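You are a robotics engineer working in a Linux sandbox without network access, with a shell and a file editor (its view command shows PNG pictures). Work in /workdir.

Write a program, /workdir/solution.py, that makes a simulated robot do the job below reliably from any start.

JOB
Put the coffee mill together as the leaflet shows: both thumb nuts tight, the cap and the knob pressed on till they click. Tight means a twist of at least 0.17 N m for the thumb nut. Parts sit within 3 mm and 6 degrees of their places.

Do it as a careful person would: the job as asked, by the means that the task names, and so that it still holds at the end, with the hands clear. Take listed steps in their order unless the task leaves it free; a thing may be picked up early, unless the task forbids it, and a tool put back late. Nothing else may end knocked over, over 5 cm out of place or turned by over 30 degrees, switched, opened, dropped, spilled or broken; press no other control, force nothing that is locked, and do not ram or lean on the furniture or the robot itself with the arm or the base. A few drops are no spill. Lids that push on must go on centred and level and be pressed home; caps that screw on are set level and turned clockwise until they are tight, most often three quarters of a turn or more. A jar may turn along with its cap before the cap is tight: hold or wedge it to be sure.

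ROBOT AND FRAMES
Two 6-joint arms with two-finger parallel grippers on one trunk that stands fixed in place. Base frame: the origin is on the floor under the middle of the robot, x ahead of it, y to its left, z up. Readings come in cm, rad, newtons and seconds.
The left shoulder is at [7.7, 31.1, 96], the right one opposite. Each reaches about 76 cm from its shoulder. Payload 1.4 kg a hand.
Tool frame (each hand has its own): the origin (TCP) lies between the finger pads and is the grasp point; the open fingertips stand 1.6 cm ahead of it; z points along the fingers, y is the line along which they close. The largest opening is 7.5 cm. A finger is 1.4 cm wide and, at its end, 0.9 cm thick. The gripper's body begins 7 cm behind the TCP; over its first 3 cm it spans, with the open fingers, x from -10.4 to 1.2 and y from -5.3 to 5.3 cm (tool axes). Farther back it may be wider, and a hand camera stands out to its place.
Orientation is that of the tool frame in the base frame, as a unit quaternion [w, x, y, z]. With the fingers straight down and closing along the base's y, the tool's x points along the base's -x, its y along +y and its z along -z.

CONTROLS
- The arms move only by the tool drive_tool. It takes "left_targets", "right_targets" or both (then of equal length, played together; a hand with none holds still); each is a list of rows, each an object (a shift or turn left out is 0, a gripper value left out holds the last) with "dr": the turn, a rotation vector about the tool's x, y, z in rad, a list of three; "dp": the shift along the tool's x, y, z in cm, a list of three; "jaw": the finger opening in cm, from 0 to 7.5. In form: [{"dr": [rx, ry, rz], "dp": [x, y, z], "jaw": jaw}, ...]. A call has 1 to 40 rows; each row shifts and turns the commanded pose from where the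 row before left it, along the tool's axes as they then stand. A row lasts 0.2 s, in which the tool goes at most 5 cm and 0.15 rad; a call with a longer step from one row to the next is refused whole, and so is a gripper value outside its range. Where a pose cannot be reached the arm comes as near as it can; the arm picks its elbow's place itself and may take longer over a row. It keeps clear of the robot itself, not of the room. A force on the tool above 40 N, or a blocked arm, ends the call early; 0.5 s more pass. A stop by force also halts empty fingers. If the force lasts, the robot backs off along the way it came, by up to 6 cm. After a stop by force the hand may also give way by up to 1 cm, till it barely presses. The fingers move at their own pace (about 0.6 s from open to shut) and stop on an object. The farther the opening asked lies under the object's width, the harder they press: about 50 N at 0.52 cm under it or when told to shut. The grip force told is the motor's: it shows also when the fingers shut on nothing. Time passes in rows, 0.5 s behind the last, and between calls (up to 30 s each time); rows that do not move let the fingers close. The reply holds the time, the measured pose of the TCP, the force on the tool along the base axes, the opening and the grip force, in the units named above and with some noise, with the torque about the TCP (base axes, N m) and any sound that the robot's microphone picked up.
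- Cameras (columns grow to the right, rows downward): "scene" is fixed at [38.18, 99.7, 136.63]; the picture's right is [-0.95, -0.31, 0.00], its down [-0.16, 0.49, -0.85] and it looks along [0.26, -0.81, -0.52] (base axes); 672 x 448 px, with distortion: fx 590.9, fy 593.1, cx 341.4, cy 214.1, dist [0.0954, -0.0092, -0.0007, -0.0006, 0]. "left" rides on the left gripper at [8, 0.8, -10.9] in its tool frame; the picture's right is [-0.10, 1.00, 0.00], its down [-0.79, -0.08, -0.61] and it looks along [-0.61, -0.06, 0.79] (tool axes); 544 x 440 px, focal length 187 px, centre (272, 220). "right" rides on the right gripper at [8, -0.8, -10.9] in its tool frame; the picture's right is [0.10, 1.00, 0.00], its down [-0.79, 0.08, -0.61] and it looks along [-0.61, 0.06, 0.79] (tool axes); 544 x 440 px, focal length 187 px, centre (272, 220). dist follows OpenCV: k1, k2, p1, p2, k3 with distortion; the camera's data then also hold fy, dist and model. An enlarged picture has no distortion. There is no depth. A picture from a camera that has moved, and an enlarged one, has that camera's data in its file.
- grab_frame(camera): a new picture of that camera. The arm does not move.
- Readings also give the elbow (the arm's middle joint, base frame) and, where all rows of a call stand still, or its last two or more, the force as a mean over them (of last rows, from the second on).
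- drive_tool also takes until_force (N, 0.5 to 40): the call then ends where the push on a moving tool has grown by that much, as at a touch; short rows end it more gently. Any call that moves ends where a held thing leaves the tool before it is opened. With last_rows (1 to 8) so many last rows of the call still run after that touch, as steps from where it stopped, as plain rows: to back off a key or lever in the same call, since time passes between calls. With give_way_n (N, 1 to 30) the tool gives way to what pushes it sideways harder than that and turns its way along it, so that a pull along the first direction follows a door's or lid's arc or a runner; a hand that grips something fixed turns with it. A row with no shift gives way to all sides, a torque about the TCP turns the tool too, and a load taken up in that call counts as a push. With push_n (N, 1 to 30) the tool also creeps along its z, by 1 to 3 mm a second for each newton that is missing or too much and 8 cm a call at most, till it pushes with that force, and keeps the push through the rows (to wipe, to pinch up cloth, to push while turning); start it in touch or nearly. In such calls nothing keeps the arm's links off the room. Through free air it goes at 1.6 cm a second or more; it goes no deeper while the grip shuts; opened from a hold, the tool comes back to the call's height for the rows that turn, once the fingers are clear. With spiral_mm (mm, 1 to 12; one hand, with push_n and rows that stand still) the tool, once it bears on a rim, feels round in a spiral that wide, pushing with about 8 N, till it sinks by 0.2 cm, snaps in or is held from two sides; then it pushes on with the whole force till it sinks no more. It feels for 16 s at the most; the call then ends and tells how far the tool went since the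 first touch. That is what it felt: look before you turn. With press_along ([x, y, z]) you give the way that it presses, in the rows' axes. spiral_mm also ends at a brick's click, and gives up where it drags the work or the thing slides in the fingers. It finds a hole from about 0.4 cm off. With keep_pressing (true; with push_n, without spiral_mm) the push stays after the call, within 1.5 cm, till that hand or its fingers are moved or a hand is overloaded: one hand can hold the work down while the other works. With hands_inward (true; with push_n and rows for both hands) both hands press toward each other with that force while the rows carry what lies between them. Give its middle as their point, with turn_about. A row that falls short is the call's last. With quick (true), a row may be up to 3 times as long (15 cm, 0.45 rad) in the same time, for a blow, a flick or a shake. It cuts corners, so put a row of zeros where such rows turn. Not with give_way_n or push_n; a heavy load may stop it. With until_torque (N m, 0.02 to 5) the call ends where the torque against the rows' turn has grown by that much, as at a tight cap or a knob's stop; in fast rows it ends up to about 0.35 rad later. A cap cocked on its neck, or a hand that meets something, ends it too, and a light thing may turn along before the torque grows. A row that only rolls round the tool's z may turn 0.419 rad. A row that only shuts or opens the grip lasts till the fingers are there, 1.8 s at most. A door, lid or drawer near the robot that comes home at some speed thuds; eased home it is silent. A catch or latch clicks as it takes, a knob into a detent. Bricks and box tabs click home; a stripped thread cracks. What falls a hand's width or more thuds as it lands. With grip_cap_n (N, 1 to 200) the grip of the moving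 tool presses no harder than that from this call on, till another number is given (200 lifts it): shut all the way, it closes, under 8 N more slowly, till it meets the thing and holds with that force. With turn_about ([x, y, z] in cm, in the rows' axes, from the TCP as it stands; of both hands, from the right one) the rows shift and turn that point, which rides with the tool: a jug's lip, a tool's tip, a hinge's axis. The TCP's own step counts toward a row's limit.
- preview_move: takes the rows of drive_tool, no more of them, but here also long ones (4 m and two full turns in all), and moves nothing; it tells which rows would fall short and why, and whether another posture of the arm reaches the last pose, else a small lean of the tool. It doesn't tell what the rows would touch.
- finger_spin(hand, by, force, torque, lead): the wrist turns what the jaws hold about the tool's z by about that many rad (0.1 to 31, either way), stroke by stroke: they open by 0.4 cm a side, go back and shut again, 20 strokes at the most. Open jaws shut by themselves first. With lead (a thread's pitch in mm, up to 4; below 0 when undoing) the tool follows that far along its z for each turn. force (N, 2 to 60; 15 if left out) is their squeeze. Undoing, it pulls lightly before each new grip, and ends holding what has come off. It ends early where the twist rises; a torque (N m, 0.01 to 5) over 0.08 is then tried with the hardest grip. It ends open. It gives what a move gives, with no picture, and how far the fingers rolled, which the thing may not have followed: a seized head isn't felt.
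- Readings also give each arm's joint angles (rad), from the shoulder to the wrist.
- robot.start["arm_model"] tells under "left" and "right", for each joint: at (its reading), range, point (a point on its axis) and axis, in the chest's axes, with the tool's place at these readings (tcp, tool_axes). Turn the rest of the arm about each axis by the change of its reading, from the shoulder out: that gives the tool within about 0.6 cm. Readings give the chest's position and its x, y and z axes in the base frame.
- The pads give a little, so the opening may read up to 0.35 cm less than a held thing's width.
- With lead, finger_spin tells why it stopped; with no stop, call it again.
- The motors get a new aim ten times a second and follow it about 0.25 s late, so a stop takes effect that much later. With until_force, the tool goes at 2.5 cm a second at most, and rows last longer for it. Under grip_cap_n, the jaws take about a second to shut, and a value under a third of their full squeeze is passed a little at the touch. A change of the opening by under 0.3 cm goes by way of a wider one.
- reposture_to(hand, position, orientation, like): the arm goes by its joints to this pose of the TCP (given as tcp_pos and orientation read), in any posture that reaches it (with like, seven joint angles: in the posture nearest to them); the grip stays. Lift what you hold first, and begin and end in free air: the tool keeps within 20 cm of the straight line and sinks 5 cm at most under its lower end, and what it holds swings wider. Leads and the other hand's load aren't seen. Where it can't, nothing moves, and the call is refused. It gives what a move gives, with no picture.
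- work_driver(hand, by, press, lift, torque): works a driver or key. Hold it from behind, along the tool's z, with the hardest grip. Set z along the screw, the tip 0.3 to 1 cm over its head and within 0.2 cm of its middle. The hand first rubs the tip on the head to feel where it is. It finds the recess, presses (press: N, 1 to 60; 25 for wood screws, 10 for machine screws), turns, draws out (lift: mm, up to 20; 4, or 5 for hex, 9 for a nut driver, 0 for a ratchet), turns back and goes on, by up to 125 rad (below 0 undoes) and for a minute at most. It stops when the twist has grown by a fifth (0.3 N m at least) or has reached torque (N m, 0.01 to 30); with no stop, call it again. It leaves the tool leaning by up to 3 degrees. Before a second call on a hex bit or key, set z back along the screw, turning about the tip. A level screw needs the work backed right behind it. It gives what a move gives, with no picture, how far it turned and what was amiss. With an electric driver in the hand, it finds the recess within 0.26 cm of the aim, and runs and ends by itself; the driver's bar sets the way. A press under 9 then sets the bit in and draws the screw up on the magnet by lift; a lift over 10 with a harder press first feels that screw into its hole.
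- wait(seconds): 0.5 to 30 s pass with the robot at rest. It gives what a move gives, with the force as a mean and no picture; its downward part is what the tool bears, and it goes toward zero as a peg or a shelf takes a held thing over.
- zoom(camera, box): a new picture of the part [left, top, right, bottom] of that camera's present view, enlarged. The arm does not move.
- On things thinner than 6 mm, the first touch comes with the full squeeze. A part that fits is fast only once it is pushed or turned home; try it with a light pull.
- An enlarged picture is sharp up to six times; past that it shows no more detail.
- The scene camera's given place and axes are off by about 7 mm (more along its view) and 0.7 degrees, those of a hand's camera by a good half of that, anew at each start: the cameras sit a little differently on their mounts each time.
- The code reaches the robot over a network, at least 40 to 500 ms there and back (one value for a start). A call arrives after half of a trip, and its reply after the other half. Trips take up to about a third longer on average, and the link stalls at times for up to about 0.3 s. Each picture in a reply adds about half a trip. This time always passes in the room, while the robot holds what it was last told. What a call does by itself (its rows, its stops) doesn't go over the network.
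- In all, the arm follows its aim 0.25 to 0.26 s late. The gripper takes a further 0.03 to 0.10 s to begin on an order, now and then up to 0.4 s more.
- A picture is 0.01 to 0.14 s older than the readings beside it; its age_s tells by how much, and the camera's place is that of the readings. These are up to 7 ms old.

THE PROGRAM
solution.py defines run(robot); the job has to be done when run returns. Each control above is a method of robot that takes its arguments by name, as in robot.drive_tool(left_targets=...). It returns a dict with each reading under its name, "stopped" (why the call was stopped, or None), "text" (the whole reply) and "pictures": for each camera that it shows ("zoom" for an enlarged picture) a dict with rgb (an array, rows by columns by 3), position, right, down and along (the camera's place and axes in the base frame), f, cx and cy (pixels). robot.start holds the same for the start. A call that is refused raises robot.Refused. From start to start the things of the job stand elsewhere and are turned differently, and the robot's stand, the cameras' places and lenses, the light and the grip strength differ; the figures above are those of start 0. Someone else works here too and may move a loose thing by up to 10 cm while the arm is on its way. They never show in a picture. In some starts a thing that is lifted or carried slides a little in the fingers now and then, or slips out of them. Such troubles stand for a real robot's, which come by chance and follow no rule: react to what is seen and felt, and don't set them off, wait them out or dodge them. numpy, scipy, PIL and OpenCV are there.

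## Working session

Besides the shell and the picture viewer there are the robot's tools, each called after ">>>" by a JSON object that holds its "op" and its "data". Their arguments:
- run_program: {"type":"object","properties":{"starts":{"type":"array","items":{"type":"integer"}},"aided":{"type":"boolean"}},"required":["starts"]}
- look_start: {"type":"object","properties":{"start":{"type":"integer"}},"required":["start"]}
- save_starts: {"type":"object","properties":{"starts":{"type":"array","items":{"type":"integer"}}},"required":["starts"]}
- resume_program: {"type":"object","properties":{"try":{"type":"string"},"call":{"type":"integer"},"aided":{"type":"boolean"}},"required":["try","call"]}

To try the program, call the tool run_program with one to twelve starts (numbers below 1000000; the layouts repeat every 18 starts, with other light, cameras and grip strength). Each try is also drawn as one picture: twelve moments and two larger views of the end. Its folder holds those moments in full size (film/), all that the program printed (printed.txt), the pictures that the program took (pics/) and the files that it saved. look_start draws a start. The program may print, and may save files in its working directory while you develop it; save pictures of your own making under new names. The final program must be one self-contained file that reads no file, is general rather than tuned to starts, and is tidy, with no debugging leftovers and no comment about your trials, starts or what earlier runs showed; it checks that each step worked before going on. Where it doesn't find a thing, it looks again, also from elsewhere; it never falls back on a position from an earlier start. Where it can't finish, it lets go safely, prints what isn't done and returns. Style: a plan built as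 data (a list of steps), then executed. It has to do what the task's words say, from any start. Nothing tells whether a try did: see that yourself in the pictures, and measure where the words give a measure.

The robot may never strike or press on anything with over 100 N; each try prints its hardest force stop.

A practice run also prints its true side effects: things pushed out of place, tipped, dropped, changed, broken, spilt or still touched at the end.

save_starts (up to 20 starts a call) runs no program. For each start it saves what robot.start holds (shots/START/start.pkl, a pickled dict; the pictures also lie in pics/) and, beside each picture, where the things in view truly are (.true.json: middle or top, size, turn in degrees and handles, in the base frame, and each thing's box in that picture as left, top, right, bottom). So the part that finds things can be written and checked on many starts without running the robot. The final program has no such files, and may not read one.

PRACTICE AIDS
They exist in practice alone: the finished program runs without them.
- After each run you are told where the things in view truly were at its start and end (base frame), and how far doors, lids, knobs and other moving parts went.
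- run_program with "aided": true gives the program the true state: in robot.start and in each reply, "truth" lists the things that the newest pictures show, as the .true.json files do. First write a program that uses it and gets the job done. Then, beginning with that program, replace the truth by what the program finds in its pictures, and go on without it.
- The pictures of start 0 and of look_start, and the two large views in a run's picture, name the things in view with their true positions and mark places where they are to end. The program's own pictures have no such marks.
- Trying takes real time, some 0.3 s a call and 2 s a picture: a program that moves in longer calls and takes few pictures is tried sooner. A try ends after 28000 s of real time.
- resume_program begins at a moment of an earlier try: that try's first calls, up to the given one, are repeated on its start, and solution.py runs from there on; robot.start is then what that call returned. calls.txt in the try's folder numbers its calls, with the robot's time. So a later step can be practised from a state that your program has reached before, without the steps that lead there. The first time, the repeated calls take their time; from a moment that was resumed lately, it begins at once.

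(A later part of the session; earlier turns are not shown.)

```bash
cd /workdir && cat src/a_geom.py src/b_fit.py
```

```text
import functools
import itertools
import math
from dataclasses import dataclass

import cv2
import numpy as np
from scipy.spatial.transform import Rotation

cv2.setNumThreads(1)


# ---------------------------------------------------------------- poses (cm, rad, 4 x 4 matrices)

UP = np.array([0.0, 0.0, 1.0])
DEG = math.pi / 180


def norm(v):
    return float(np.linalg.norm(v))


def unit(v):
    return np.asarray(v, float) / norm(v)


def wrap(angle, period=2 * math.pi):
    return (angle + period / 2) % period - period / 2


def rot(vector):
    return cv2.Rodrigues(np.asarray(vector, float))[0]


def rotvec(matrix):
    return Rotation.from_matrix(matrix).as_rotvec()


def pose(position=(0, 0, 0), turn=None):
    """A pose from a position and either a rotation matrix or an angle about the vertical."""
    T = np.eye(4)
    T[:3, 3] = position
    if turn is not None:
        T[:3, :3] = turn if np.ndim(turn) else rot(UP * turn)
    return T


def inv(T):
    return pose(-T[:3, :3].T @ T[:3, 3], T[:3, :3].T)


def apply(T, points):
    return np.asarray(points, float) @ T[:3, :3].T + T[:3, 3]


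def from_twist(x):
    return pose(x[:3], rot(x[3:]))


def to_twist(T):
    return np.r_[T[:3, 3], rotvec(T[:3, :3])]


def shifted(T, shift):
    return pose(T[:3, 3] + shift, T[:3, :3])


def turned(T, vector, about):
    """T turned by a rotation vector (base axes) about a point."""
    R = rot(vector)
    return pose(R @ (T[:3, 3] - about) + about, R @ T[:3, :3])


def yaw_of(T):
    return math.atan2(T[1, 0] - T[0, 1], T[0, 0] + T[1, 1])


def lean_of(T):
    return math.acos(np.clip(T[2, 2], -1, 1))


def tool_pose(position, heading, tilt):
    """Fingers leaning forward by tilt toward the heading, closing along a level line."""
    return pose(position, rot(UP * heading) @ rot([0, -tilt, 0]) @ np.diag([-1.0, 1.0, -1.0]))


def heading_of(tool):
    return math.atan2(-tool[0, 1], tool[1, 1])


# ---------------------------------------------------------------- shapes

def loft(rings):
    """A closed solid through rings of points, from the bottom ring out, up and in to the top ring."""
    rings = np.asarray(rings, float)
    m, n = rings.shape[:2]
    points = np.vstack([rings.reshape(-1, 3), rings[0].mean(0), rings[-1].mean(0)])
    i = np.arange(n)
    j = (i + 1) % n
    faces = [np.c_[j, i, np.full(n, m * n)], np.c_[i + (m - 1) * n, j + (m - 1) * n, np.full(n, m * n + 1)]]
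    for k in range(0, (m - 1) * n, n):
        faces += [np.c_[i + k, j + k, j + k + n], np.c_[i + k, j + k + n, i + k + n]]
    return points, np.vstack(faces)


def circle(radius, z, n=40):
    a = np.arange(n) * 2 * math.pi / n
    return np.c_[radius * np.cos(a), radius * np.sin(a), np.full(n, z)]


def rectangle(half_x, half_y, z, corner=0.0):
    if not corner:
        return np.array([[half_x, half_y, z], [-half_x, half_y, z], [-half_x, -half_y, z], [half_x, -half_y, z]])
    a = (np.arange(4)[:, None] + np.linspace(0, 1, 5)).ravel() * math.pi / 2
    return np.repeat(rectangle(half_x - corner, half_y - corner, z), 5, 0) + corner * np.c_[np.cos(a), np.sin(a), 0 * a]


def lathe(*profile, n=40):
    return loft([circle(r, z, n) for r, z in profile])


def block(half_x, half_y, low, high, corner=0.0, fillet=0.0):
    if not fillet:
        return loft([rectangle(half_x, half_y, z, corner) for z in (low, high)])
    arc = [(fillet * (1 - math.sin(a)), fillet * (1 - math.cos(a))) for a in np.linspace(0, math.pi / 2, 4)]
    levels = [(inset, low + rise) for inset, rise in arc] + [(inset, high - rise) for inset, rise in arc[::-1]]
    return loft([rectangle(half_x - d, half_y - d, z, max(corner - d, 0.01)) for d, z in levels])


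def placed(solid, position, turn=None):
    return apply(pose(position, turn), solid[0]), solid[1]


def bounds(points):
    middle, half = (points.max(0) + points.min(0)) / 2, np.ptp(points, axis=0) / 2
    return middle, half, np.hypot(*(points - middle)[:, :2].T).max() < 1.02 * half[:2].min()


class Shape:
    """Solids, plus closed lines drawn on them, that can tell which edges a camera sees."""

    def __init__(self, solids, lines=(), crease=40 * DEG):
        starts = np.cumsum([0] + [len(points) for points, _ in solids] + [len(line) for line in lines])
        self.points = np.vstack([points for points, _ in solids] + list(lines))
        self.faces = np.vstack([faces + start for (_, faces), start in zip(solids, starts)])
        a, b, c = self.points[self.faces].transpose(1, 0, 2)
        normals = np.cross(b - a, c - a)
        self.areas = np.linalg.norm(normals, axis=1) + 1e-12
        self.normals = normals / self.areas[:, None]
        self.levels = (self.normals * a).sum(1)
        edges = np.sort(self.faces[:, [0, 1, 1, 2, 2, 0]].reshape(-1, 2), axis=1)
        order = np.lexsort(edges.T)
        self.edges = edges[order[::2]]
        self.sides = order.reshape(-1, 2) // 3
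        self.sharp = (self.normals[self.sides[:, 0]] * self.normals[self.sides[:, 1]]).sum(1) < math.cos(crease)
        loops = [start + np.arange(len(line)) for line, start in zip(lines, starts[len(solids):])]
        self.lines = np.vstack([np.zeros((0, 2), int)] + [np.c_[loop, np.roll(loop, 1)] for loop in loops])
        self.low, self.high = self.points.min(0), self.points.max(0)
        self.middle = (self.low + self.high) / 2
        self.reach = float(np.linalg.norm(self.points - self.middle, axis=1).max())
        self.bounds = [bounds(points) for points, _ in solids]

    def distance(self, points):
        """How far each point lies outside the boxes and upright cylinders round the solids."""
        nearest = np.full(len(points), np.inf)
        for middle, half, is_round in self.bounds:
            gaps = np.abs(points - middle) - half
            if is_round:
                gaps[:, :2] = np.c_[np.hypot(*(points - middle)[:, :2].T) - half[0], np.full(len(points), -9.0)]
            nearest = np.minimum(nearest, np.linalg.norm(np.maximum(gaps, 0), axis=1) + np.minimum(gaps.max(1), 0))
        return nearest

    def skin(self, spacing):
        """Points on the surface, about a spacing apart."""
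        rng = np.random.default_rng(0)
        count = int(2 * self.areas.sum() / spacing ** 2)
        faces = self.faces[rng.choice(len(self.faces), count, p=self.areas / self.areas.sum())]
        points = np.vstack([self.points, (self.points[faces] * rng.dirichlet(np.ones(3), count)[..., None]).sum(1)])
        return points[np.unique(np.round(points / spacing), axis=0, return_index=True)[1]]

    def edges_from(self, eye):
        front = (self.normals @ eye > self.levels)[self.sides]
        return np.vstack([self.edges[(front[:, 0] != front[:, 1]) | (self.sharp & front[:, 0])], self.lines])

    def hides(self, eye, points, slack=0.08):
        """Which of the points lie behind this shape, seen from the eye."""
        rays = points - eye
        lengths = np.linalg.norm(rays, axis=1)
        rays = rays / lengths[:, None]
        along = rays @ (self.middle - eye)
        near = np.flatnonzero(norm(self.middle - eye) ** 2 - along ** 2 < self.reach ** 2)
        hidden = np.zeros(len(points), bool)
        front = self.normals @ eye > self.levels
        if len(near) and front.any():
            a, b, c = (self.points[self.faces[front]] - eye).transpose(1, 0, 2)
            d = rays[near]
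            ray, face = np.nonzero((d @ np.cross(a, b).T <= 0) & (d @ np.cross(b, c).T <= 0) & (d @ np.cross(c, a).T <= 0))
            normals = self.normals[front][face]
            depth = (normals * a[face]).sum(1) / np.minimum((normals * d[ray]).sum(1), -1e-9)
            hidden[near[ray[(depth > 0) & (depth < lengths[near[ray]] - slack)]]] = True
        return hidden


# ---------------------------------------------------------------- fitting shapes to pictures

def spread(shift, turn):
    """Information matrix for standard deviations of shift (cm) and turn (degrees) along a body's own axes."""
    return np.diag(np.r_[np.broadcast_to(shift, 3), np.broadcast_to(turn, 3) * DEG] ** -2.0)


class Body:
    """A pose in its parent's frame, or in the base frame, with an optional shape."""

    def __init__(self, name, shape=None, T=None, parent=None):
        self.name, self.shape, self.parent = name, shape, parent
        self.T = np.eye(4) if T is None else T

    def chain(self):
        return [self] + (self.parent.chain() if self.parent else [])

    @property
    def world(self):
        return self.parent.world @ self.T if self.parent else self.T

    @property
    def place(self):
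        return self.world[:3, 3]

    def attach(self, parent):
        T = self.world
        self.parent, self.T = parent, inv(parent.world) @ T if parent else T


class Picture:
    """An undistorted picture taken by a camera body, with its colour gradients."""

    def __init__(self, data, camera):
        self.camera, self.rgb, self.f = camera, data["rgb"], float(data["f"])
        self.centre = np.array([data["cx"] - 0.5, data["cy"] - 0.5])
        self.size = np.array(self.rgb.shape[1::-1])
        self.smooth = cv2.GaussianBlur(self.rgb.astype(np.float32), (0, 0), 0.8)
        self.gx = cv2.Sobel(self.smooth, -1, 1, 0, scale=1 / 8)
        self.gy = cv2.Sobel(self.smooth, -1, 0, 1, scale=1 / 8)
        self.grain = float(np.quantile(np.linalg.norm(self.gx[::3, ::3], axis=2), 0.3))
        self.maps = {}

    def pixels(self, local):
        return self.centre + self.f * local[..., :2] / np.maximum(local[..., 2:], 0.5)

    def project(self, points):
        return self.pixels(apply(inv(self.camera.world), points))

    def inside(self, uv, margin=3):
        return ((uv > margin) & (uv < self.size - 1 - margin)).all(-1)

    @staticmethod
    def read(image, uv):
        return cv2.remap(image, uv.astype(np.float32), None, cv2.INTER_LINEAR, borderMode=cv2.BORDER_REPLICATE)

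    def strength(self, rise, brightness):
        ratio = np.maximum(rise, 0) / (1.2 * self.grain + 0.25 + 0.008 * brightness)
        return ratio ** 2 / (ratio ** 2 + 2)

    def crossings(self, uv, normals, width):
        """The sharp edges along short lines through the points: their offsets and strengths."""
        steps = np.arange(-width - 3, width + 4)
        line = uv[:, None] + steps[:, None] * normals[:, None]
        side = 1.5 * normals[:, None, ::-1] * [1, -1]
        gx, gy = (sum(self.read(g, line + k * side) for k in (-1, 0, 1)) / 3 for g in (self.gx, self.gy))
        nx, ny = normals.T[:, :, None, None].astype(np.float32)
        across = np.linalg.norm(gx * nx + gy * ny, axis=2)
        along = np.linalg.norm(gy * nx - gx * ny, axis=2)[:, 3:-3]
        mid, before, after = across[:, 3:-3], across[:, 2:-4], across[:, 4:-2]
        rise = mid - np.minimum(across[:, :-6], across[:, 6:]) - 1.2 * along
        weight = self.strength(rise, self.read(self.smooth, line[:, 3:-3]).mean(2)) * ((mid >= before) & (mid > after))
        weight *= self.inside(line[:, 3:-3], 1) * (0.4 + 0.6 * mid / (mid.max(1, keepdims=True) + 1e-6))
        offset = steps[3:-3] + np.clip(0.5 * (before - after) / np.minimum(before - 2 * mid + after, -1e-6), -0.5, 0.5)
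        best = np.argsort(-weight, axis=1)[:, :5]
        return np.take_along_axis(offset, best, 1), np.take_along_axis(weight, best, 1)

    def edge_maps(self, slack):
        """For eight directions, how strong an edge lies within slack pixels of each pixel."""
        if not self.maps:
            xx, xy, yy = (self.gx ** 2).sum(2), (self.gx * self.gy).sum(2), (self.gy ** 2).sum(2)
            size = np.sqrt(xx + yy)
            rise = size - cv2.morphologyEx(size, cv2.MORPH_OPEN, np.ones((7, 7), np.uint8))
            strong = self.strength(0.7 * rise, self.smooth.mean(2))
            angle = np.arctan2(2 * xy, xx - yy)
            self.maps[0] = [(255 * strong * np.clip(4 * np.cos(angle - k * math.pi / 4) - 2.6, 0, 1)).astype(np.uint8)
                            for k in range(8)]
        if slack not in self.maps:
            disc = cv2.getStructuringElement(cv2.MORPH_ELLIPSE, (2 * slack + 1,) * 2)
            self.maps[slack] = [cv2.blur(cv2.dilate(layer, disc), (slack | 1,) * 2) for layer in self.maps[0]]
        return np.asarray(self.maps[slack])


class Outline:
    """Points spread evenly over those edges of a body that a picture should show."""

    def __init__(self, picture, body, others=(), count=250):
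        self.picture, self.body = picture, body
        shape, eye = body.shape, picture.camera.place
        view = inv(picture.camera.world) @ body.world
        edges = shape.edges_from(inv(view)[:3, 3])
        ends = apply(view, shape.points[edges])
        uv = picture.pixels(ends)
        lengths = np.linalg.norm(uv[:, 1] - uv[:, 0], axis=1) * (ends[..., 2] > 2).all(1)
        lengths *= ((uv.max(1) > 0) & (uv.min(1) < picture.size)).all(1)
        total = np.cumsum(lengths) + 1e-9
        marks = np.arange(0.5, total[-1], max(2.5, total[-1] / (4 * count)))
        which = np.searchsorted(total, marks)
        edges, share = edges[which], ((total[which] - marks) / lengths[which])[:, None]
        a, b = shape.points[edges[:, 0]], shape.points[edges[:, 1]]
        points = a + share * (b - a)
        keep = np.flatnonzero(picture.inside(picture.pixels(apply(view, points))))
        for other in [body] + [o for o in others if o is not body]:
            if len(keep):
                back = inv(other.world)
                keep = keep[~other.shape.hides(apply(back, eye), apply(back @ body.world, points[keep]))]
        if len(keep) > count:
            keep = keep[np.linspace(0, len(keep) - 1, count).astype(int)]
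        self.edges, self.share, self.points = edges[keep], share[keep], points[keep]
        self.tangents = ((b - a) / np.linalg.norm(b - a, axis=1, keepdims=True))[keep]

    def __len__(self):
        return len(self.points)

    def project(self):
        view = inv(self.picture.camera.world) @ self.body.world
        local = apply(view, self.points)
        uv = self.picture.pixels(local)
        run = self.picture.pixels(local + 0.01 * self.tangents @ view[:3, :3].T) - uv
        return local, uv, run[:, ::-1] * [1, -1] / (np.linalg.norm(run, axis=1, keepdims=True) + 1e-12)

    def search(self, width):
        local, self.uv, self.normals = self.project()
        self.scale = self.picture.f / max(float(np.median(local[:, 2])), 2.0)
        self.width = int(np.clip(width * self.scale, 3, 40))
        self.offsets, self.weights = self.picture.crossings(self.uv, self.normals, self.width)

    def misfit(self, sigma):
        """Per point, the softly chosen distance to an edge in pixels and the trust in it."""
        self.local, uv, _ = self.project()
        gaps = self.offsets - ((uv - self.uv) * self.normals).sum(1, keepdims=True)
        likely = self.weights * np.exp(-0.5 * (gaps / sigma) ** 2)
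        total = likely.sum(1)
        return (likely * gaps).sum(1) / (total + 1e-9), total / (total + 0.15)

    def pull(self):
        """How each point's pixel distance changes with its position in the base frame."""
        depth = np.maximum(self.local[:, 2:], 0.5)
        back = -(self.normals * self.local[:, :2]).sum(1, keepdims=True) / depth
        return self.picture.f / depth * np.c_[self.normals, back] @ self.picture.camera.world[:3, :3].T

    def jacobian(self, free):
        pull, points = self.pull(), apply(self.body.world, self.points)
        J = np.zeros((len(self), 6 * len(free)))
        for k, body in enumerate(free):
            sign = (body in self.body.chain()) - (body in self.picture.camera.chain())
            if sign:
                T = body.world
                J[:, 6 * k:6 * k + 6] = sign * np.c_[pull @ T[:3, :3], np.cross(points - T[:3, 3], pull) @ T[:3, :3]]
        return J

    def scores(self, shifts, slack):
        """Edge support for the body under each shift (base frame), with slack in cm."""
        local, _, normals = self.project()
        picture = self.picture
        maps = picture.edge_maps(int(np.clip(round(slack * picture.f / np.median(local[:, 2])), 1, 12)))
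        layer = np.round(np.arctan2(normals[:, 1], normals[:, 0]) * 8 / math.pi).astype(int) % 8
        moves = (shifts @ picture.camera.world[:3, :3]).astype(np.float32)
        uv = picture.pixels(local.astype(np.float32) + moves[:, None])
        u, v = np.clip(uv + 0.5, 0, picture.size - 1).astype(int).transpose(2, 0, 1)
        return (maps[layer, v, u] * picture.inside(uv, 1)).mean(1) / 255


class Fit:
    """Moves the free bodies until the edges of the seen ones match the pictures.

    views: (picture, body) pairs; priors: body -> (expected pose, information matrix);
    width: how far the edges may be off at first, in cm.
    """

    def __init__(self, views, priors, others=(), width=0.3):
        self.free = list(priors)
        self.covariance = np.linalg.inv(self.prior(priors)[0])
        for band in [w for w in (width, width / 3) if w > 0.1] + [0.06]:
            self.outlines = [o for o in (Outline(picture, body, others) for picture, body in views) if len(o) > 5]
            for outline in self.outlines:
                outline.search(band)
            for share in (0.5, 0.5, 0.35, 0.25, 0.18, 0.12):
                self.step(priors, share)
        self.support = {}
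        for outline in self.outlines:
            trust = outline.misfit(self.noise(outline) + 0.3)[1]
            self.support.setdefault(outline.body, []).append(trust)

    @staticmethod
    def noise(outline):
        return math.hypot(0.5, 0.012 * outline.scale)

    def prior(self, priors):
        H, g = np.zeros((6 * len(self.free),) * 2), np.zeros(6 * len(self.free))
        for k, body in enumerate(self.free):
            expected, information = priors[body]
            part = slice(6 * k, 6 * k + 6)
            H[part, part], g[part] = information, information @ to_twist(inv(body.T) @ expected)
        return H, g

    def step(self, priors, share):
        H, g = self.prior(priors)
        for outline in self.outlines:
            sigma = max(share * outline.width, self.noise(outline))
            gaps, trust = outline.misfit(sigma)
            J = outline.jacobian(self.free)
            weights = trust / sigma ** 2 * min(0.5, 40 / len(outline))
            H += J.T @ (J * weights[:, None])
            g += J.T @ (gaps * weights)
        self.covariance = np.linalg.inv(H)
        for body, change in zip(self.free, (self.covariance @ g).reshape(-1, 6)):
            body.T = body.T @ from_twist(change)

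    def match(self, *bodies):
        """The share of the bodies' visible edges that were found, from 0 to about 0.85."""
        trust = np.concatenate([[]] + [trust for body in bodies for trust in self.support.get(body, [])])
        return float(trust.mean()) if len(trust) > 15 else 0.0

    def information(self, body):
        k = 6 * self.free.index(body)
        return np.linalg.inv(self.covariance[k:k + 6, k:k + 6])
```

```bash
cd /workdir && cat src/c_parts.py src/d_arm.py
```

```text
# ---------------------------------------------------------------- what the things look like

TABLE = 74.0
TRAY_FLOOR = 0.5
MILL_TOP = 9.45
POCKET_FLOOR = 7.9
STUD_X, STUD_TOP = 6.0, 11.22
SPINDLE_COLLAR, SPINDLE_SHOULDER, SPINDLE_LENGTH = 1.7, 12.85, 13.8
CRANK_PIN_X, CRANK_BAR, CRANK_PIN_TOP = 7.15, 0.95, 2.75


def pin(radius, low, high):
    return lathe((radius, low), (radius, high - 0.11), (radius - 0.11, high), n=16)


def front_line(half_x, low, high, y):
    return np.array([[half_x, y, low], [-half_x, y, low], [-half_x, y, high], [half_x, y, high]])


def round_shape(profile, hole=None, crease=40):
    return Shape([lathe(*profile, n=32)], [circle(hole, profile[-1][1], 32)] if hole else [], crease * DEG)


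def mill_shape():
    levels = ((7.5, 5.5, 1.0), (7.5, 5.5, MILL_TOP), (2.26, 2.26, MILL_TOP), (2.26, 2.26, POCKET_FLOOR))
    studs = [placed(pin(0.25, MILL_TOP, STUD_TOP), (x, 0, 0)) for x in (STUD_X, -STUD_X)]
    return Shape([block(8.5, 6.5, 0, 1.0, 1.2, 0.13), loft([rectangle(*level) for level in levels])] + studs,
                 [front_line(3.01, 1.3, 5.1, -5.5), front_line(3.53, 6.49, 8.53, -5.52), circle(0.46, POCKET_FLOOR, 20)])


def drawer_shape():
    levels = ((2.87, 4.3, 0.02, 0.3), (2.87, 4.3, 3.55, 0.3), (2.51, 3.94, 3.55, 0.05), (2.51, 3.94, 0.4, 0.05))
    knob = lathe((0.7, -2.67), (0.9, -2.47), (0.9, -1.75), (0.49, -1.46), (0.49, -0.76), n=20)
    return Shape([placed(loft([rectangle(*level) for level in levels]), (0, 4.3, 0)),
                  placed(block(3.49, 0.38, 0, 4.3, 0.15, 0.14), (0, -0.38, 0)),
                  placed(knob, (0, 0, 2.16), rot([-math.pi / 2, 0, 0]))])


def spindle_shape():
    shaft = loft([rectangle(0.4, 0.4, 2.12), rectangle(0.4, 0.4, SPINDLE_SHOULDER - 0.11), rectangle(0.3, 0.3, SPINDLE_SHOULDER)])
    return Shape([shaft, pin(0.3, SPINDLE_SHOULDER, SPINDLE_LENGTH), lathe((0.8, SPINDLE_COLLAR), (0.8, 2.12), n=24),
                  lathe((0.3, 0), (0.41, 0.11), (0.41, SPINDLE_COLLAR), n=16)])


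def cone_shape():
    profile = ((1.365, 0), (1.365, 0.1), (0.89, 2.47), (0.89, 3.47), (0.78, 3.58))
    return Shape([lathe(*profile, n=32)], [rectangle(0.425, 0.425, 3.58)], 50 * DEG)


def ring_shape():
    return Shape([block(2.2, 2.2, 0, 1.52, 0.16, 0.15),
                  lathe((2.15, 1.52), (2.15, 2.82), (2.0, 2.97), (1.59, 2.97), (1.59, 0.01), n=32)])


def hopper_shape():
    cup = lathe((2.62, 0), (2.62, 1.65), (2.95, 3.3), (2.95, 5.49), (2.68, 5.49), (2.35, 0.5), n=32)
    return Shape([block(7.3, 1.1, 0, 0.34), cup], [circle(0.36, 0.34, 16) + [x, 0, 0] for x in (STUD_X, -STUD_X)])


def crank_shape():
    hub = lathe((1.0, 0), (1.08, 0.08), (1.08, 1.22), (1.0, 1.3), n=24)
    return Shape([hub, placed(block(3.63, 0.635, 0.35, CRANK_BAR, 0.3), (4.33, 0, 0)),
                  placed(pin(0.345, CRANK_BAR, CRANK_PIN_TOP), (CRANK_PIN_X, 0, 0))], [rectangle(0.42, 0.42, 1.3)], 60 * DEG)


def hand_shape(jaw):
    """Both fingers in the tool frame, at an opening."""
    levels = ((-6.6, 0.57, -7.9, 0.58, 2.68, 1.5), (-5.4, 0.57, -7.04, 0.58, 2.53, 1.5),
              (-1.06, 0.545, -3.01, 0.07, 0.74, 0.74), (1.6, 0.52, -0.65, 0.0, 0.285, 0.285))
    finger = np.array([[[near, inner, z], [near, outer, z], [far, far_outer, z], [far, inner, z]]
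                       for z, near, far, inner, outer, far_outer in levels]) + [0, jaw / 2, 0]
    return Shape([loft(finger), loft((finger * [1, -1, 1])[:, ::-1])], crease=130 * DEG)


MILL = mill_shape()
TRAY = Shape([block(12.97, 16.02, 0, 0.93, 1.36, 0.11)])
PALM = Shape([placed(block(4.9, 7.0, -10.0, -5.5), (-3.6, 0, 0)), placed(block(3.2, 3.2, -26.0, -10.0), (-4.4, 0, 0))])
FINGER_CORNER = np.array([0.4, 0.0, 1.6])


@dataclass(eq=False)
class Kind:
    """A sort of part. Its frame has the origin at its foot, on the axis along which it is fitted."""

    name: str
    shape: Shape
    period: float       # degrees of turn after which it looks the same; 0 if round
    colour: tuple       # log of red over green and of blue over green, in white light
    grip: tuple         # where the fingers' lowest corners go
    width: float        # between the pads

    def skin(self):
        return self.shape.skin(0.45)

    def colour_gap(self, hue):
        """The distance of a hue from the kind's, which may look paler or deeper by the light."""
        colour = np.array(self.colour, float)
        depth = np.clip(hue @ colour / (colour @ colour + 1e-9), 0.65, 1.6)
        return np.linalg.norm(hue - np.multiply.outer(depth, colour), axis=-1)


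KINDS = {kind.name: kind for kind in (
    Kind("grounds cup", drawer_shape(), 360, (0.4, -0.7), (0, -2.25, 1.0), 1.8),
    Kind("hopper", hopper_shape(), 180, (0.7, -0.5), (0, 0, 3.3), 5.9),
    Kind("crank", crank_shape(), 360, (0, 0), (0, 0, 0.2), 2.15),
    Kind("spindle", spindle_shape(), 90, (0, 0), (0, 0, 5.5), 0.8),
    Kind("ring burr", ring_shape(), 90, (0, 0), (0, 0, 1.75), 4.3),
    Kind("hopper cover", round_shape(((2.6, 0), (2.6, 0.58), (3.0, 0.58), (3.0, 0.88), (1.2, 1.0), (1.2, 2.08)), 0.6),
         0, (0, 0), (0, 0, 1.17), 2.4),
    Kind("cone burr", cone_shape(), 90, (0.05, -0.1), (0, 0, 2.45), 1.78),
    Kind("setting ring", round_shape(((1.7, 0), (1.7, 1.05), (1.55, 1.2)), 0.6, 50), 0, (-0.7, -0.9), (0, 0, 0.2), 3.4),
    Kind("crank knob", round_shape(((1.0, 0), (1.0, 0.8), (1.4, 1.6), (1.4, 2.8), (1.155, 3.3), (0.6, 3.55)), crease=70),
         0, (1.2, -0.2), (0, 0, 1.45), 2.8),
    Kind("thumb nut", round_shape(((0.85, 0), (0.85, 0.56), (1.175, 0.56), (1.175, 1.59)), 0.32), 0, (0.3, -1.2), (0, 0, 0.45), 2.35),
    Kind("coil spring", round_shape(((0.72, 0), (0.82, 0.1), (0.82, 2.2), (0.74, 2.3)), 0.65, 60), 0, (0, 0), (0, 0, 0.5), 1.65),
    Kind("spindle cap", round_shape(((0.9, 0), (0.9, 1.19), (0.7, 1.56))), 0, (0.25, -1.0), (0, 0, 0.25), 1.8),
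)}


# ---------------------------------------------------------------- the arms

JOINTS = [0, 1, 3, 4, 5, 6]
TRAIL = np.array([0.28, 0.8, 0.55, 0.45, 0.33, 0.35]) * DEG     # by friction, each joint stays this far behind its aim
SCATTER = np.array([0.08, 0.2, 0.2, 0.2, 0.15, 0.15]) * DEG     # and comes to rest about this far off
STIFFNESS = np.array([80.0, 80.0, 80.0, 40.0, 10.0, 10.0])      # N m per rad
ELBOW_STRAIGHT = 0.24
OPEN = 7.5


class Trouble(Exception):
    """A step did not go as planned."""


def gap_between(T, target, point=None):
    """The shift of a point riding on T and the turn, both in base axes, that bring T to the target."""
    point = T[:3, 3] if point is None else point
    return np.r_[apply(target @ inv(T), point) - point, rotvec(target[:3, :3] @ T[:3, :3].T)]


def blend(a, b, share):
    gap = share * gap_between(a, b)
    return pose(a[:3, 3] + gap[:3], rot(gap[3:]) @ a[:3, :3])


def size_of(gap, lever=20.0):
    return max(norm(gap[:3]), lever * norm(gap[3:]))


class Linkage:
    """The arm's kinematics as its motors tell them."""

    def __init__(self, model, chest):
        self.zero = np.array(model["at"])[JOINTS]
        self.limits = np.array(model["range"])[JOINTS].T
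        self.limits[0, 2] = ELBOW_STRAIGHT + 0.15
        self.pivots = np.array(model["point"])[JOINTS] + chest
        self.axes = np.array([unit(model["axis"][k]) for k in JOINTS])
        self.tool = pose(np.add(model["tcp"], chest), Rotation.from_matrix(np.transpose(model["tool_axes"])).as_matrix())

    def forward(self, q):
        """The tool's pose, and its Jacobian about the TCP in base axes."""
        T, pivots, axes = np.eye(4), [], []
        for pivot, axis, angle in zip(self.pivots, self.axes, q - self.zero):
            pivots.append(T[:3, :3] @ pivot + T[:3, 3])
            axes.append(T[:3, :3] @ axis)
            R = rot(axis * angle)
            T = T @ pose(pivot - R @ pivot, R)
        T = T @ self.tool
        return T, np.c_[np.cross(axes, T[:3, 3] - np.array(pivots)), axes].T

    def ease(self, q):
        """The least angle that a joint has left before its limit."""
        return float(min((q - self.limits[0]).min(), (self.limits[1] - q).min()))


class Calibration:
    """Learns from pictures how the tool's true pose differs from the one that the motors tell.

    A Kalman filter over the arm's footing, its joints' offsets and play, the tool's seat, and a local rest that fades.
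    """

    PIVOT = np.array([45.0, 0.0, 85.0])
    LOCAL = np.r_[[0.12] * 3, [0.17 * DEG] * 3]

    def __init__(self, linkage):
        self.linkage = linkage
        self.state = np.zeros(30)
        self.covariance = np.diag(np.r_[2, 2, 1, np.array([0.7, 1.2, 3, 0.5, 1, 1.5, 2.3, 1.5, 2.8]) * DEG,
                                        np.array([0.05, 0.15, 0.1, 0.1, 0.05, 0.05]) * DEG,
                                        [0.25] * 3, [0.4 * DEG] * 3, self.LOCAL] ** 2)

    def predict(self, q, slack=0.0):
        footing, offsets, play, seat, local = self.state.reshape(5, 6)
        T, J = self.linkage.forward(q + offsets + play * slack)
        T = shifted(turned(T @ from_twist(seat), footing[3:], self.PIVOT), footing[:3] + local[:3])
        return turned(T, local[3:], T[:3, 3]), J

    def features(self, q, slack):
        """How the tool's pose, along its own axes, depends on the state."""
        T, J = self.predict(q, slack)
        footing, back = np.eye(6), np.kron(np.eye(2), T[:3, :3].T)
        footing[:3, 3:] = np.cross(np.eye(3), T[:3, 3] - self.PIVOT).T
        return np.hstack([back @ footing, back @ J, back @ (J * slack), np.eye(6), back])

    def doubt(self, q, slack):
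        F = self.features(q, slack)
        return F @ self.covariance @ F.T + np.linalg.inv(spread(0.02, 0.04))

    def fade(self, distance):
        keep = np.r_[np.ones(24), np.full(6, math.exp(-distance / 25))]
        self.state *= keep
        self.covariance = self.covariance * np.outer(keep, keep) + np.diag((1 - keep ** 2) * np.r_[np.zeros(24), self.LOCAL] ** 2)

    def learn(self, q, slack, seen, covariance):
        doubt = self.doubt(q, slack)
        gain = self.covariance @ self.features(q, slack).T @ np.linalg.inv(doubt)
        self.covariance = self.covariance - gain @ (doubt - covariance) @ gain.T
        for _ in range(2):
            self.state += gain @ to_twist(inv(self.predict(q, slack)[0]) @ seen)


class Arm:
    """One arm with its hand and camera. All poses that it takes and tells are true ones, not those of the motors."""

    def __init__(self, robot, side):
        self.robot, self.side, self.other, self.held = robot, side, None, None
        start = robot.start
        self.linkage = Linkage(start["arm_model"][side], np.array(start["chest position"]))
        self.calibration = Calibration(self.linkage)
        self.base = self.linkage.pivots[0]
        self.tool = Body(side + " tool")
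        self.fingers = Body(side + " fingers", parent=self.tool)
        self.palm = Body(side + " palm", PALM, parent=self.tool)
        self.q = self.aim = np.array(start[side + "_joint angles"])[JOINTS]
        self.sag, self.jaw = np.zeros(6), None
        self.take(start)
        self.aim = self.q.copy()
        view = start["pictures"][side]
        axes = Rotation.from_matrix(np.c_[view["right"], view["down"], view["along"]]).as_matrix()
        self.camera = Body(side + " camera", None, inv(self.linkage.forward(self.q)[0]) @ pose(view["position"], axes), self.tool)
        self.lens = Picture(view, self.camera)

    def take(self, reply):
        q = np.array(reply[self.side + "_joint angles"])[JOINTS]
        T, J = self.linkage.forward(q)
        q = q + J[:3].T @ np.linalg.solve(J[:3] @ J[:3].T + 200 * np.eye(3), reply[self.side + "_tcp_pos"] - T[:3, 3])
        self.calibration.fade(size_of(J @ (q - self.q)))
        self.q = q
        self.force = np.array(reply[self.side + "_wrist_force"])
        self.torque = np.array(reply[self.side + "_ft_torque"])
        jaw = float(np.clip(reply[self.side + "_grip_width"], 0, OPEN))
        if self.jaw is None or abs(jaw - self.jaw) > 0.06:
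            self.jaw, self.fingers.shape = jaw, hand_shape(jaw)
        self.tool.T = self.calibration.predict(q, self.slack)[0]

    @property
    def T(self):
        return self.tool.T

    @property
    def lag(self):
        return self.aim - self.q - self.sag

    @property
    def slack(self):
        return np.clip(self.lag / TRAIL, -1, 1)

    def azimuth(self, point):
        return math.atan2(point[1] - self.base[1], point[0] - self.base[0])

    def prior(self):
        return self.calibration.predict(self.q, self.slack)[0], np.linalg.inv(self.calibration.doubt(self.q, self.slack))

    def learn(self, fit):
        self.calibration.learn(self.q, self.slack, self.T, np.linalg.inv(fit.information(self.tool)))
        self.tool.T = self.calibration.predict(self.q, self.slack)[0]

    def joints_for(self, target, q=None):
        """The joint angles that put the tool at the target, or None."""
        q = np.array([-self.azimuth(target[:3, 3]), 0.6, 1.3, 0.7, 1.57, 0]) if q is None else q
        weights, last = np.array([1, 1, 1, 20, 20, 20.0]), np.inf
        for _ in range(30):
            T, J = self.calibration.predict(q)
            gap, J = weights * gap_between(T, target), weights[:, None] * J
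            if norm(gap) < 0.005:
                return q
            if norm(gap) > 0.995 * last:
                break
            last = norm(gap)
            change = np.linalg.solve(J.T @ J + 0.2 * np.eye(6), J.T @ gap)
            q = np.clip(q + change * min(1, 0.5 / np.abs(change).max()), *self.linkage.limits)
        return None

    def jacobian(self, point=None):
        J = self.calibration.predict(self.q)[1]
        if point is not None:
            J[:3] += np.cross(J[3:].T, point - self.T[:3, 3]).T
        return J

    def play(self, aims, jaw=None, rest=0, **options):
        """Gives the motors these joint aims, one a row."""
        rows, here = [], self.linkage.forward(self.aim)[0]
        for aim in aims:
            there, first = self.linkage.forward(aim)[0], here
            count = int(size_of(gap_between(here, there), 33) / 4.8) + 1
            for k in range(count):
                step = blend(first, there, (k + 1) / count)
                twist = to_twist(inv(here) @ step)
                rows.append({"dp": twist[:3].tolist(), "dr": twist[3:].tolist()})
                here = step
            self.aim = aim
        rows += [{"dp": [0, 0, 0]} for _ in range(rest if rows else max(rest, 1))]
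        if jaw is not None:
            rows[0]["jaw"] = float(np.clip(jaw, 0, OPEN))
        for first in range(0, len(rows), 40):
            reply = self.robot.drive_tool(**{self.side + "_targets": rows[first:first + 40]}, **options)
            self.take(reply)
            self.other.take(reply)
            if reply["stopped"] or "out of reach" in reply["text"]:
                self.aim = self.q + self.sag
                raise Trouble(f"the {self.side} arm stopped: {reply['stopped'] or 'out of reach'}")
        return reply

    def follow(self, poses, jaw=None, **options):
        """Passes through the poses, aiming ahead of each joint by what friction holds it back."""
        aims, q, mark, lead = [], self.q, self.q, np.clip(self.lag, -TRAIL, TRAIL)
        for target in poses:
            q = self.joints_for(target, q)
            if q is None:
                raise Trouble(f"the {self.side} arm does not reach that far")
            moved = np.abs(q - mark) > 0.6 * SCATTER
            lead, mark = np.where(moved, np.sign(q - mark) * TRAIL, lead), np.where(moved, q, mark)
            aims.append(q + lead + self.sag)
        return self.play(aims, jaw, **options)

    def move(self, *waypoints, step=3.0, jaw=None):
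        """Straight from waypoint to waypoint, by about a step (cm) a row, easing in and out."""
        poses = []
        for a, b in zip((self.T,) + waypoints, waypoints):
            count = int(1.3 * size_of(gap_between(a, b)) / step) + 1
            shares = np.arange(1, count + 1) / count
            poses += [blend(a, b, share) for share in shares - 0.6 * np.sin(2 * math.pi * shares) / (2 * math.pi)]
        return self.follow(poses, jaw)

    def settle(self, target, side=0.12, height=0.2, turn=1.0, point=None, tries=8):
        """Nudges the fewest joints till a point on the tool is within side and height (cm) and turn (degrees) of the target."""
        riding = apply(inv(self.T), self.T[:3, 3] if point is None else point)
        tolerance = np.r_[side, side, height, np.broadcast_to(turn, 3) * DEG]
        for attempt in range(tries + 1):
            point = apply(self.T, riding)
            gap = gap_between(self.T, target, point) / tolerance
            if max(norm(gap[:2]), np.abs(gap).max()) < 1:
                return True
            if attempt == tries:
                return False
            J = self.jacobian(point) / tolerance[:, None]
            noise, options = ((J * SCATTER) ** 2).sum(0), []
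            for chosen in np.array(list(itertools.product((False, True), repeat=6))[1:]):
                change = np.zeros(6)
                change[chosen] = np.linalg.solve(J[:, chosen].T @ J[:, chosen] + np.eye(chosen.sum()) * 100, J[:, chosen].T @ gap)
                options.append((norm(gap - J @ change) ** 2 + 0.5 * noise[chosen].sum() + 0.03 * chosen.sum(), change))
            self.nudge(min(options, key=lambda option: option[0])[1])

    def nudge(self, change):
        """Moves some joints by small angles and leaves the others stuck where they are."""
        way = np.sign(change)
        lead = np.maximum(way * self.lag, 0.75 * TRAIL)
        return self.play([np.where(way, self.q + self.sag + change + way * lead, self.aim)])

    def open(self, width=OPEN):
        self.play([], width)

    def shut(self, force):
        self.play([], 0, grip_cap_n=force)
        return self.jaw

    def picture(self, point=None, radius=0.0):
        """The camera's whole view, or an enlargement of what lies within a radius of a point."""
        if point is None:
            return Picture(self.robot.grab_frame(camera=self.side)["pictures"][self.side], self.camera)
        local, size = apply(inv(self.camera.world), point), self.lens.size
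        half = size / 2 * np.clip(2 * self.lens.f * radius / max(local[2], 1.0) / size[1], 1 / 6, 1)
        middle = np.clip(self.lens.pixels(local), half, size - half)
        reply = self.robot.zoom(camera=self.side, box=np.r_[middle - half, middle + half].tolist())
        return Picture(reply["pictures"]["zoom"], self.camera)
```

```bash
cd /workdir && cat src/e_search.py src/f_bench.py src/z_run.py
```

```text
# ---------------------------------------------------------------- finding things in a picture

def level_grid(middle, radius, step):
    a = np.arange(-radius, radius + 1e-6, step)
    return np.stack(np.meshgrid(a, a, [0.0]), -1).reshape(-1, 3) + middle


def standing(shift, turn):
    """What is known of a thing that stands level on a known surface."""
    return spread([shift, shift, 0.04], [0.1, 0.1, turn])


def hues(colours):
    return np.log((colours[..., [0, 2]] + 4) / (colours[..., 1:2] + 4))


def search(picture, shape, spots, turns, slack, others=(), keep=6):
    """The poses, among all spots and turns, at which the shape's edges find most support; the best first."""
    probe, found = Body("probe", shape), []
    cells = np.unique(np.floor((spots - spots.min(0)) / 14), axis=0, return_inverse=True)[1].ravel() if len(spots) else []
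    for cell in set(cells):
        group = spots[cells == cell]
        middle = group[np.argmin(np.linalg.norm(group - group.mean(0), axis=1))]
        for turn in turns:
            probe.T = pose(middle - turn @ shape.middle * [1, 1, 0], turn)
            outline = Outline(picture, probe, others, 70)
            if len(outline) > 12:
                scores = outline.scores(group - middle, slack)
                for _ in range(3):
                    best = np.argmax(scores)
                    found.append((scores[best], shifted(probe.T, group[best] - middle)))
                    scores[np.linalg.norm(group - group[best], axis=1) < 3 * slack] = 0
    chosen = []
    for _, T in sorted(found, key=lambda entry: -entry[0]):
        if len(chosen) < keep and all(size_of(gap_between(T, other), shape.reach) > 4 * slack for other in chosen):
            chosen.append(T)
    return chosen


def yaws(middle, span, step):
    """Turns about the vertical, in degrees."""
    return [rot(UP * angle * DEG) for angle in np.arange(middle - span / 2, middle + span / 2, step)]


def colour_gap(picture, part, others):
    """How far the colour seen on a part is from that of its kind."""
    points = apply(part.world, part.kind.skin)
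    for other in [part] + [o for o in others if o is not part]:
        back = inv(other.world)
        points = points[~other.shape.hides(apply(back, picture.camera.place), apply(back, points))]
    uv = picture.project(points)
    uv = uv[picture.inside(uv)]
    if len(uv) < 5:
        return math.inf
    return part.kind.colour_gap(np.median(hues(picture.read(picture.smooth, uv[None])[0]), axis=0))


# ---------------------------------------------------------------- what is known about the work bench

GOOD_MATCH, FAIR_MATCH = 0.68, 0.55
COLOUR_TOLERANCE = 0.45
SPINDLE_STAND = Shape([lathe((0.95, 0), (0.95, SPINDLE_COLLAR), n=24)])
CRANK_RESTS = Shape([placed(block(0.5, 1.5, -1.0, high), (x, 0, 0)) for x, high in ((0, 0), (6.3, 0.35))])


class Part(Body):
    def __init__(self, kind, T):
        super().__init__(kind.name, kind.shape, T)
        self.kind = kind


class Bench:
    """The mill, the trays and the parts, as the hand cameras have seen them."""

    def __init__(self, robot):
        self.left, self.right = self.arms = Arm(robot, "left"), Arm(robot, "right")
        self.left.other, self.right.other = self.right, self.left
        self.mill, self.trays, self.parts, self.stands = None, [], [], []

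    @property
    def solids(self):
        return [self.mill] * bool(self.mill) + self.parts + self.stands

    @property
    def screens(self):
        """Everything that may hide something from a camera."""
        return self.solids + [body for arm in self.arms for body in (arm.fingers, arm.palm)]

    def on_floor(self, spots):
        """The spots moved up or down on to the tray or table beneath them."""
        spots = np.array(spots, float).reshape(-1, 3)
        spots[:, 2] = TABLE
        for tray in self.trays:
            spots[(np.abs(apply(inv(tray.world), spots)) < TRAY.high)[:, :2].all(1), 2] += TRAY_FLOOR
        return spots

    def place_camera(self, arm):
        """Finds from the sight of its own fingers where a camera sits on its hand."""
        picture, nominal = arm.picture(apply(arm.T, (0, 0, -1.0)), 4.6), arm.camera.T
        shifts = np.vstack([level_grid(UP * z, 1.2, 0.15) for z in np.arange(-1.6, 1.7, 0.2)])
        scores = Outline(picture, arm.fingers, [arm.palm], 120).scores(shifts @ arm.T[:3, :3].T, 0.1)
        arm.camera.T = shifted(nominal, -shifts[np.argmax(scores)])
        fit = Fit([(picture, arm.fingers)], {arm.camera: (nominal, spread([0.4, 0.4, 0.6], 0.3))}, [arm.palm])
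        if fit.match(arm.fingers) < FAIR_MATCH:
            arm.camera.T = nominal
            raise Trouble(f"the {arm.side} camera does not make out its fingers")

    def find_mill(self, arm):
        """Searches the whole view for the mill. The first sight of it fixes the frame for both arms."""
        picture, prior, screens = arm.picture(), arm.prior(), [arm.fingers, arm.palm]
        spots = level_grid((arm.base[0] + 48, 0, TABLE), 36, 0.6)
        spots = spots[picture.inside(picture.project(spots), 30) & (np.abs(spots[:, 0] - arm.base[0] - 48) < 22)]
        probe, results = Body("mill", MILL), []
        for probe.T in search(picture, MILL, spots, yaws(-90, 110, 8), 0.7, screens, 8):
            priors = {arm.tool: prior, probe: (probe.T, spread([5, 5, 0.01], [0.01, 0.01, 10]))}
            for width in (1.6, 0.5):
                fit = Fit([(picture, probe)], priors, screens, width)
            results.append((fit.match(probe), probe.T, arm.T))
            arm.tool.T = prior[0]
        match, found, tool = max(results, key=lambda result: result[0], default=(0, None, None))
        if match < 0.62:
            raise Trouble("the mill is not to be seen")
        self.mill = self.mill or Body("mill", MILL, pose(found[:3, 3], yaw_of(found)))
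        arm.tool.T = self.mill.T @ inv(found) @ tool
        arm.learn(Fit([(picture, self.mill), (arm.picture(self.mill.place + 5 * UP, 10), self.mill)], {arm.tool: prior}, screens))

    def orient(self, arm):
        """Takes a picture and learns from the mill and the trays in it where the hand truly is."""
        picture, prior = arm.picture(), arm.prior()
        marks, doubt = [self.mill] + self.trays, np.linalg.inv(prior[1])
        width = float(np.clip(2 * math.sqrt(doubt[:3, :3].trace() + 400 * doubt[3:, 3:].trace()), 0.5, 2.0))
        rng, best = np.random.default_rng(0), None
        for attempt in range(12):
            arm.tool.T = prior[0] @ from_twist(bool(attempt) * 1.5 * rng.multivariate_normal(np.zeros(6), doubt))
            for band in [width + 0.1 * attempt] + [0.4] * (width > 0.9 or attempt > 0):
                fit = Fit([(picture, mark) for mark in marks], {arm.tool: prior}, self.screens, band)
            worst = min([fit.match(mark) for mark in marks if sum(map(len, fit.support.get(mark, []))) > 100], default=1)
            score = fit.match(*marks) - max(0.0, FAIR_MATCH - worst)
            if best is None or score > best[0]:
                best = score, fit, arm.T
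            if score > GOOD_MATCH:
                break
        score, fit, arm.tool.T = best
        if score < 0.5:
            arm.tool.T = prior[0]
            raise Trouble(f"the {arm.side} camera does not make out the mill and the trays")
        arm.learn(fit)
        return picture

    def find_tray(self, arm):
        """Searches the arm's side of the mill for a tray."""
        picture = self.orient(arm)
        spots = level_grid(self.mill.place + (0, math.copysign(30, arm.base[1]), 0), 16, 0.5)
        tray, results = Body("tray", TRAY), []
        for tray.T in search(picture, TRAY, spots, yaws(-90, 70, 2.5), 0.5, self.screens, 5):
            for width in (1.2, 0.4):
                fit = Fit([(picture, tray), (picture, self.mill)],
                          {arm.tool: arm.prior(), tray: (tray.T, spread([2, 2, 0.01], [0.01, 0.01, 5]))}, self.screens, width)
            results.append((fit.match(tray), tray.T))
            arm.tool.T = arm.prior()[0]
        match, tray.T = max(results, key=lambda result: result[0], default=(0, None))
        if match < 0.62:
            raise Trouble(f"no tray is to be seen on the {arm.side}")
        tray.T = pose((*tray.place[:2], TABLE), yaw_of(tray.T))
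        self.trays.append(tray)
        return tray

    def fit_standing(self, part, pictures, width):
        """Fits a part that stands upright; tells how well its edges and its colour agree."""
        prior = part.T, standing(0.6, 10 if part.kind.period else 0.01)
        fit = Fit([(picture, part) for picture in pictures], {part: prior}, self.screens, width)
        return fit.match(part) - max(0.0, colour_gap(pictures[-1], part, self.screens) - COLOUR_TOLERANCE)

    def find_part(self, arm, kind, picture, middle, radius):
        """Searches round a place for an upright part not yet known, and checks it in an enlarged picture."""
        shape = kind.shape
        slack = 0.3 if kind.period > 90 else 0.17
        spots = self.on_floor(level_grid(middle, radius, 1.3 * slack))
        if kind.name == "crank":
            spots = np.vstack([spots, spots + UP])
        uv = picture.project(spots + UP * shape.middle[2])
        keep = picture.inside(uv, 5)
        keep &= kind.colour_gap(hues(picture.smooth[tuple(np.clip(uv, 0, picture.size - 1).astype(int).T[::-1])])) < 1.5 * COLOUR_TOLERANCE
        for body in self.solids:
            keep &= body.shape.distance(apply(inv(body.world), spots + 0.3 * UP)) > 0.5
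        step = min(kind.period, 1.6 * slack / shape.high[0] / DEG) if kind.period else 1
        turns = yaws(0, kind.period, step) if kind.name not in ("spindle", "cone burr") and kind.period else [np.eye(3)]
        candidates = [Part(kind, T) for T in search(picture, shape, spots[keep], turns, slack, self.screens)]
        scores = [self.fit_standing(part, [picture], 2 * slack) for part in candidates]
        for score, part in sorted(zip(scores, candidates), key=lambda entry: -entry[0])[:3]:
            if score > 0.5 and self.examine(arm, part) > FAIR_MATCH:
                self.parts.append(part)
                return part
        return None

    def examine(self, arm, part, width=0.3):
        """Fits a standing part to an enlarged picture of it."""
        shape = part.shape
        picture = arm.picture(apply(part.world, shape.middle), shape.reach + 0.6)
        first, results = part.T, []
        for angle in (0, 30, -30) if part.name in ("spindle", "cone burr") else (0,):
            part.T = first @ pose(turn=angle * DEG)
            results.append((self.fit_standing(part, [picture], width), part.T))
        score, part.T = max(results, key=lambda result: result[0])
        return score


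def view_pose(arm, target, distance, elevation, heading):
    """A tool pose whose camera has the target in plain view, short of the fingers."""
    T = tool_pose((0, 0, 0), heading, max(0.0, 62 - elevation) * DEG)
    eye = target + distance * (rot(UP * heading) @ [-math.cos(elevation * DEG), 0, math.sin(elevation * DEG)])
    return shifted(T, eye - apply(T, arm.camera.T[:3, 3]))


def run(robot):
    bench = Bench(robot)
    for arm in bench.arms:
        side = np.sign(arm.base[1])
        arm.move(tool_pose((36, side * 22, 101), -side * 15 * DEG, 25 * DEG), jaw=OPEN)
        bench.place_camera(arm)
    for arm in bench.arms:
        bench.find_mill(arm)
        tray = bench.find_tray(arm)
        arm.move(view_pose(arm, tray.place, 36, 48, arm.azimuth(tray.place)))
        bench.orient(arm)
        picture = arm.picture(tray.place + 3 * UP, 16)
        for kind in list(KINDS.values()) + [KINDS["thumb nut"]]:
            if sum(part.kind is kind for part in bench.parts) < 1 + (kind.name == "thumb nut"):
                bench.find_part(arm, kind, picture, tray.place, 17)
    for part in [bench.mill] + bench.trays + bench.parts:
        print(part.name, apply(inv(bench.mill.T), part.place).round(2), round((yaw_of(part.T) - yaw_of(bench.mill.T)) / DEG, 1))
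```

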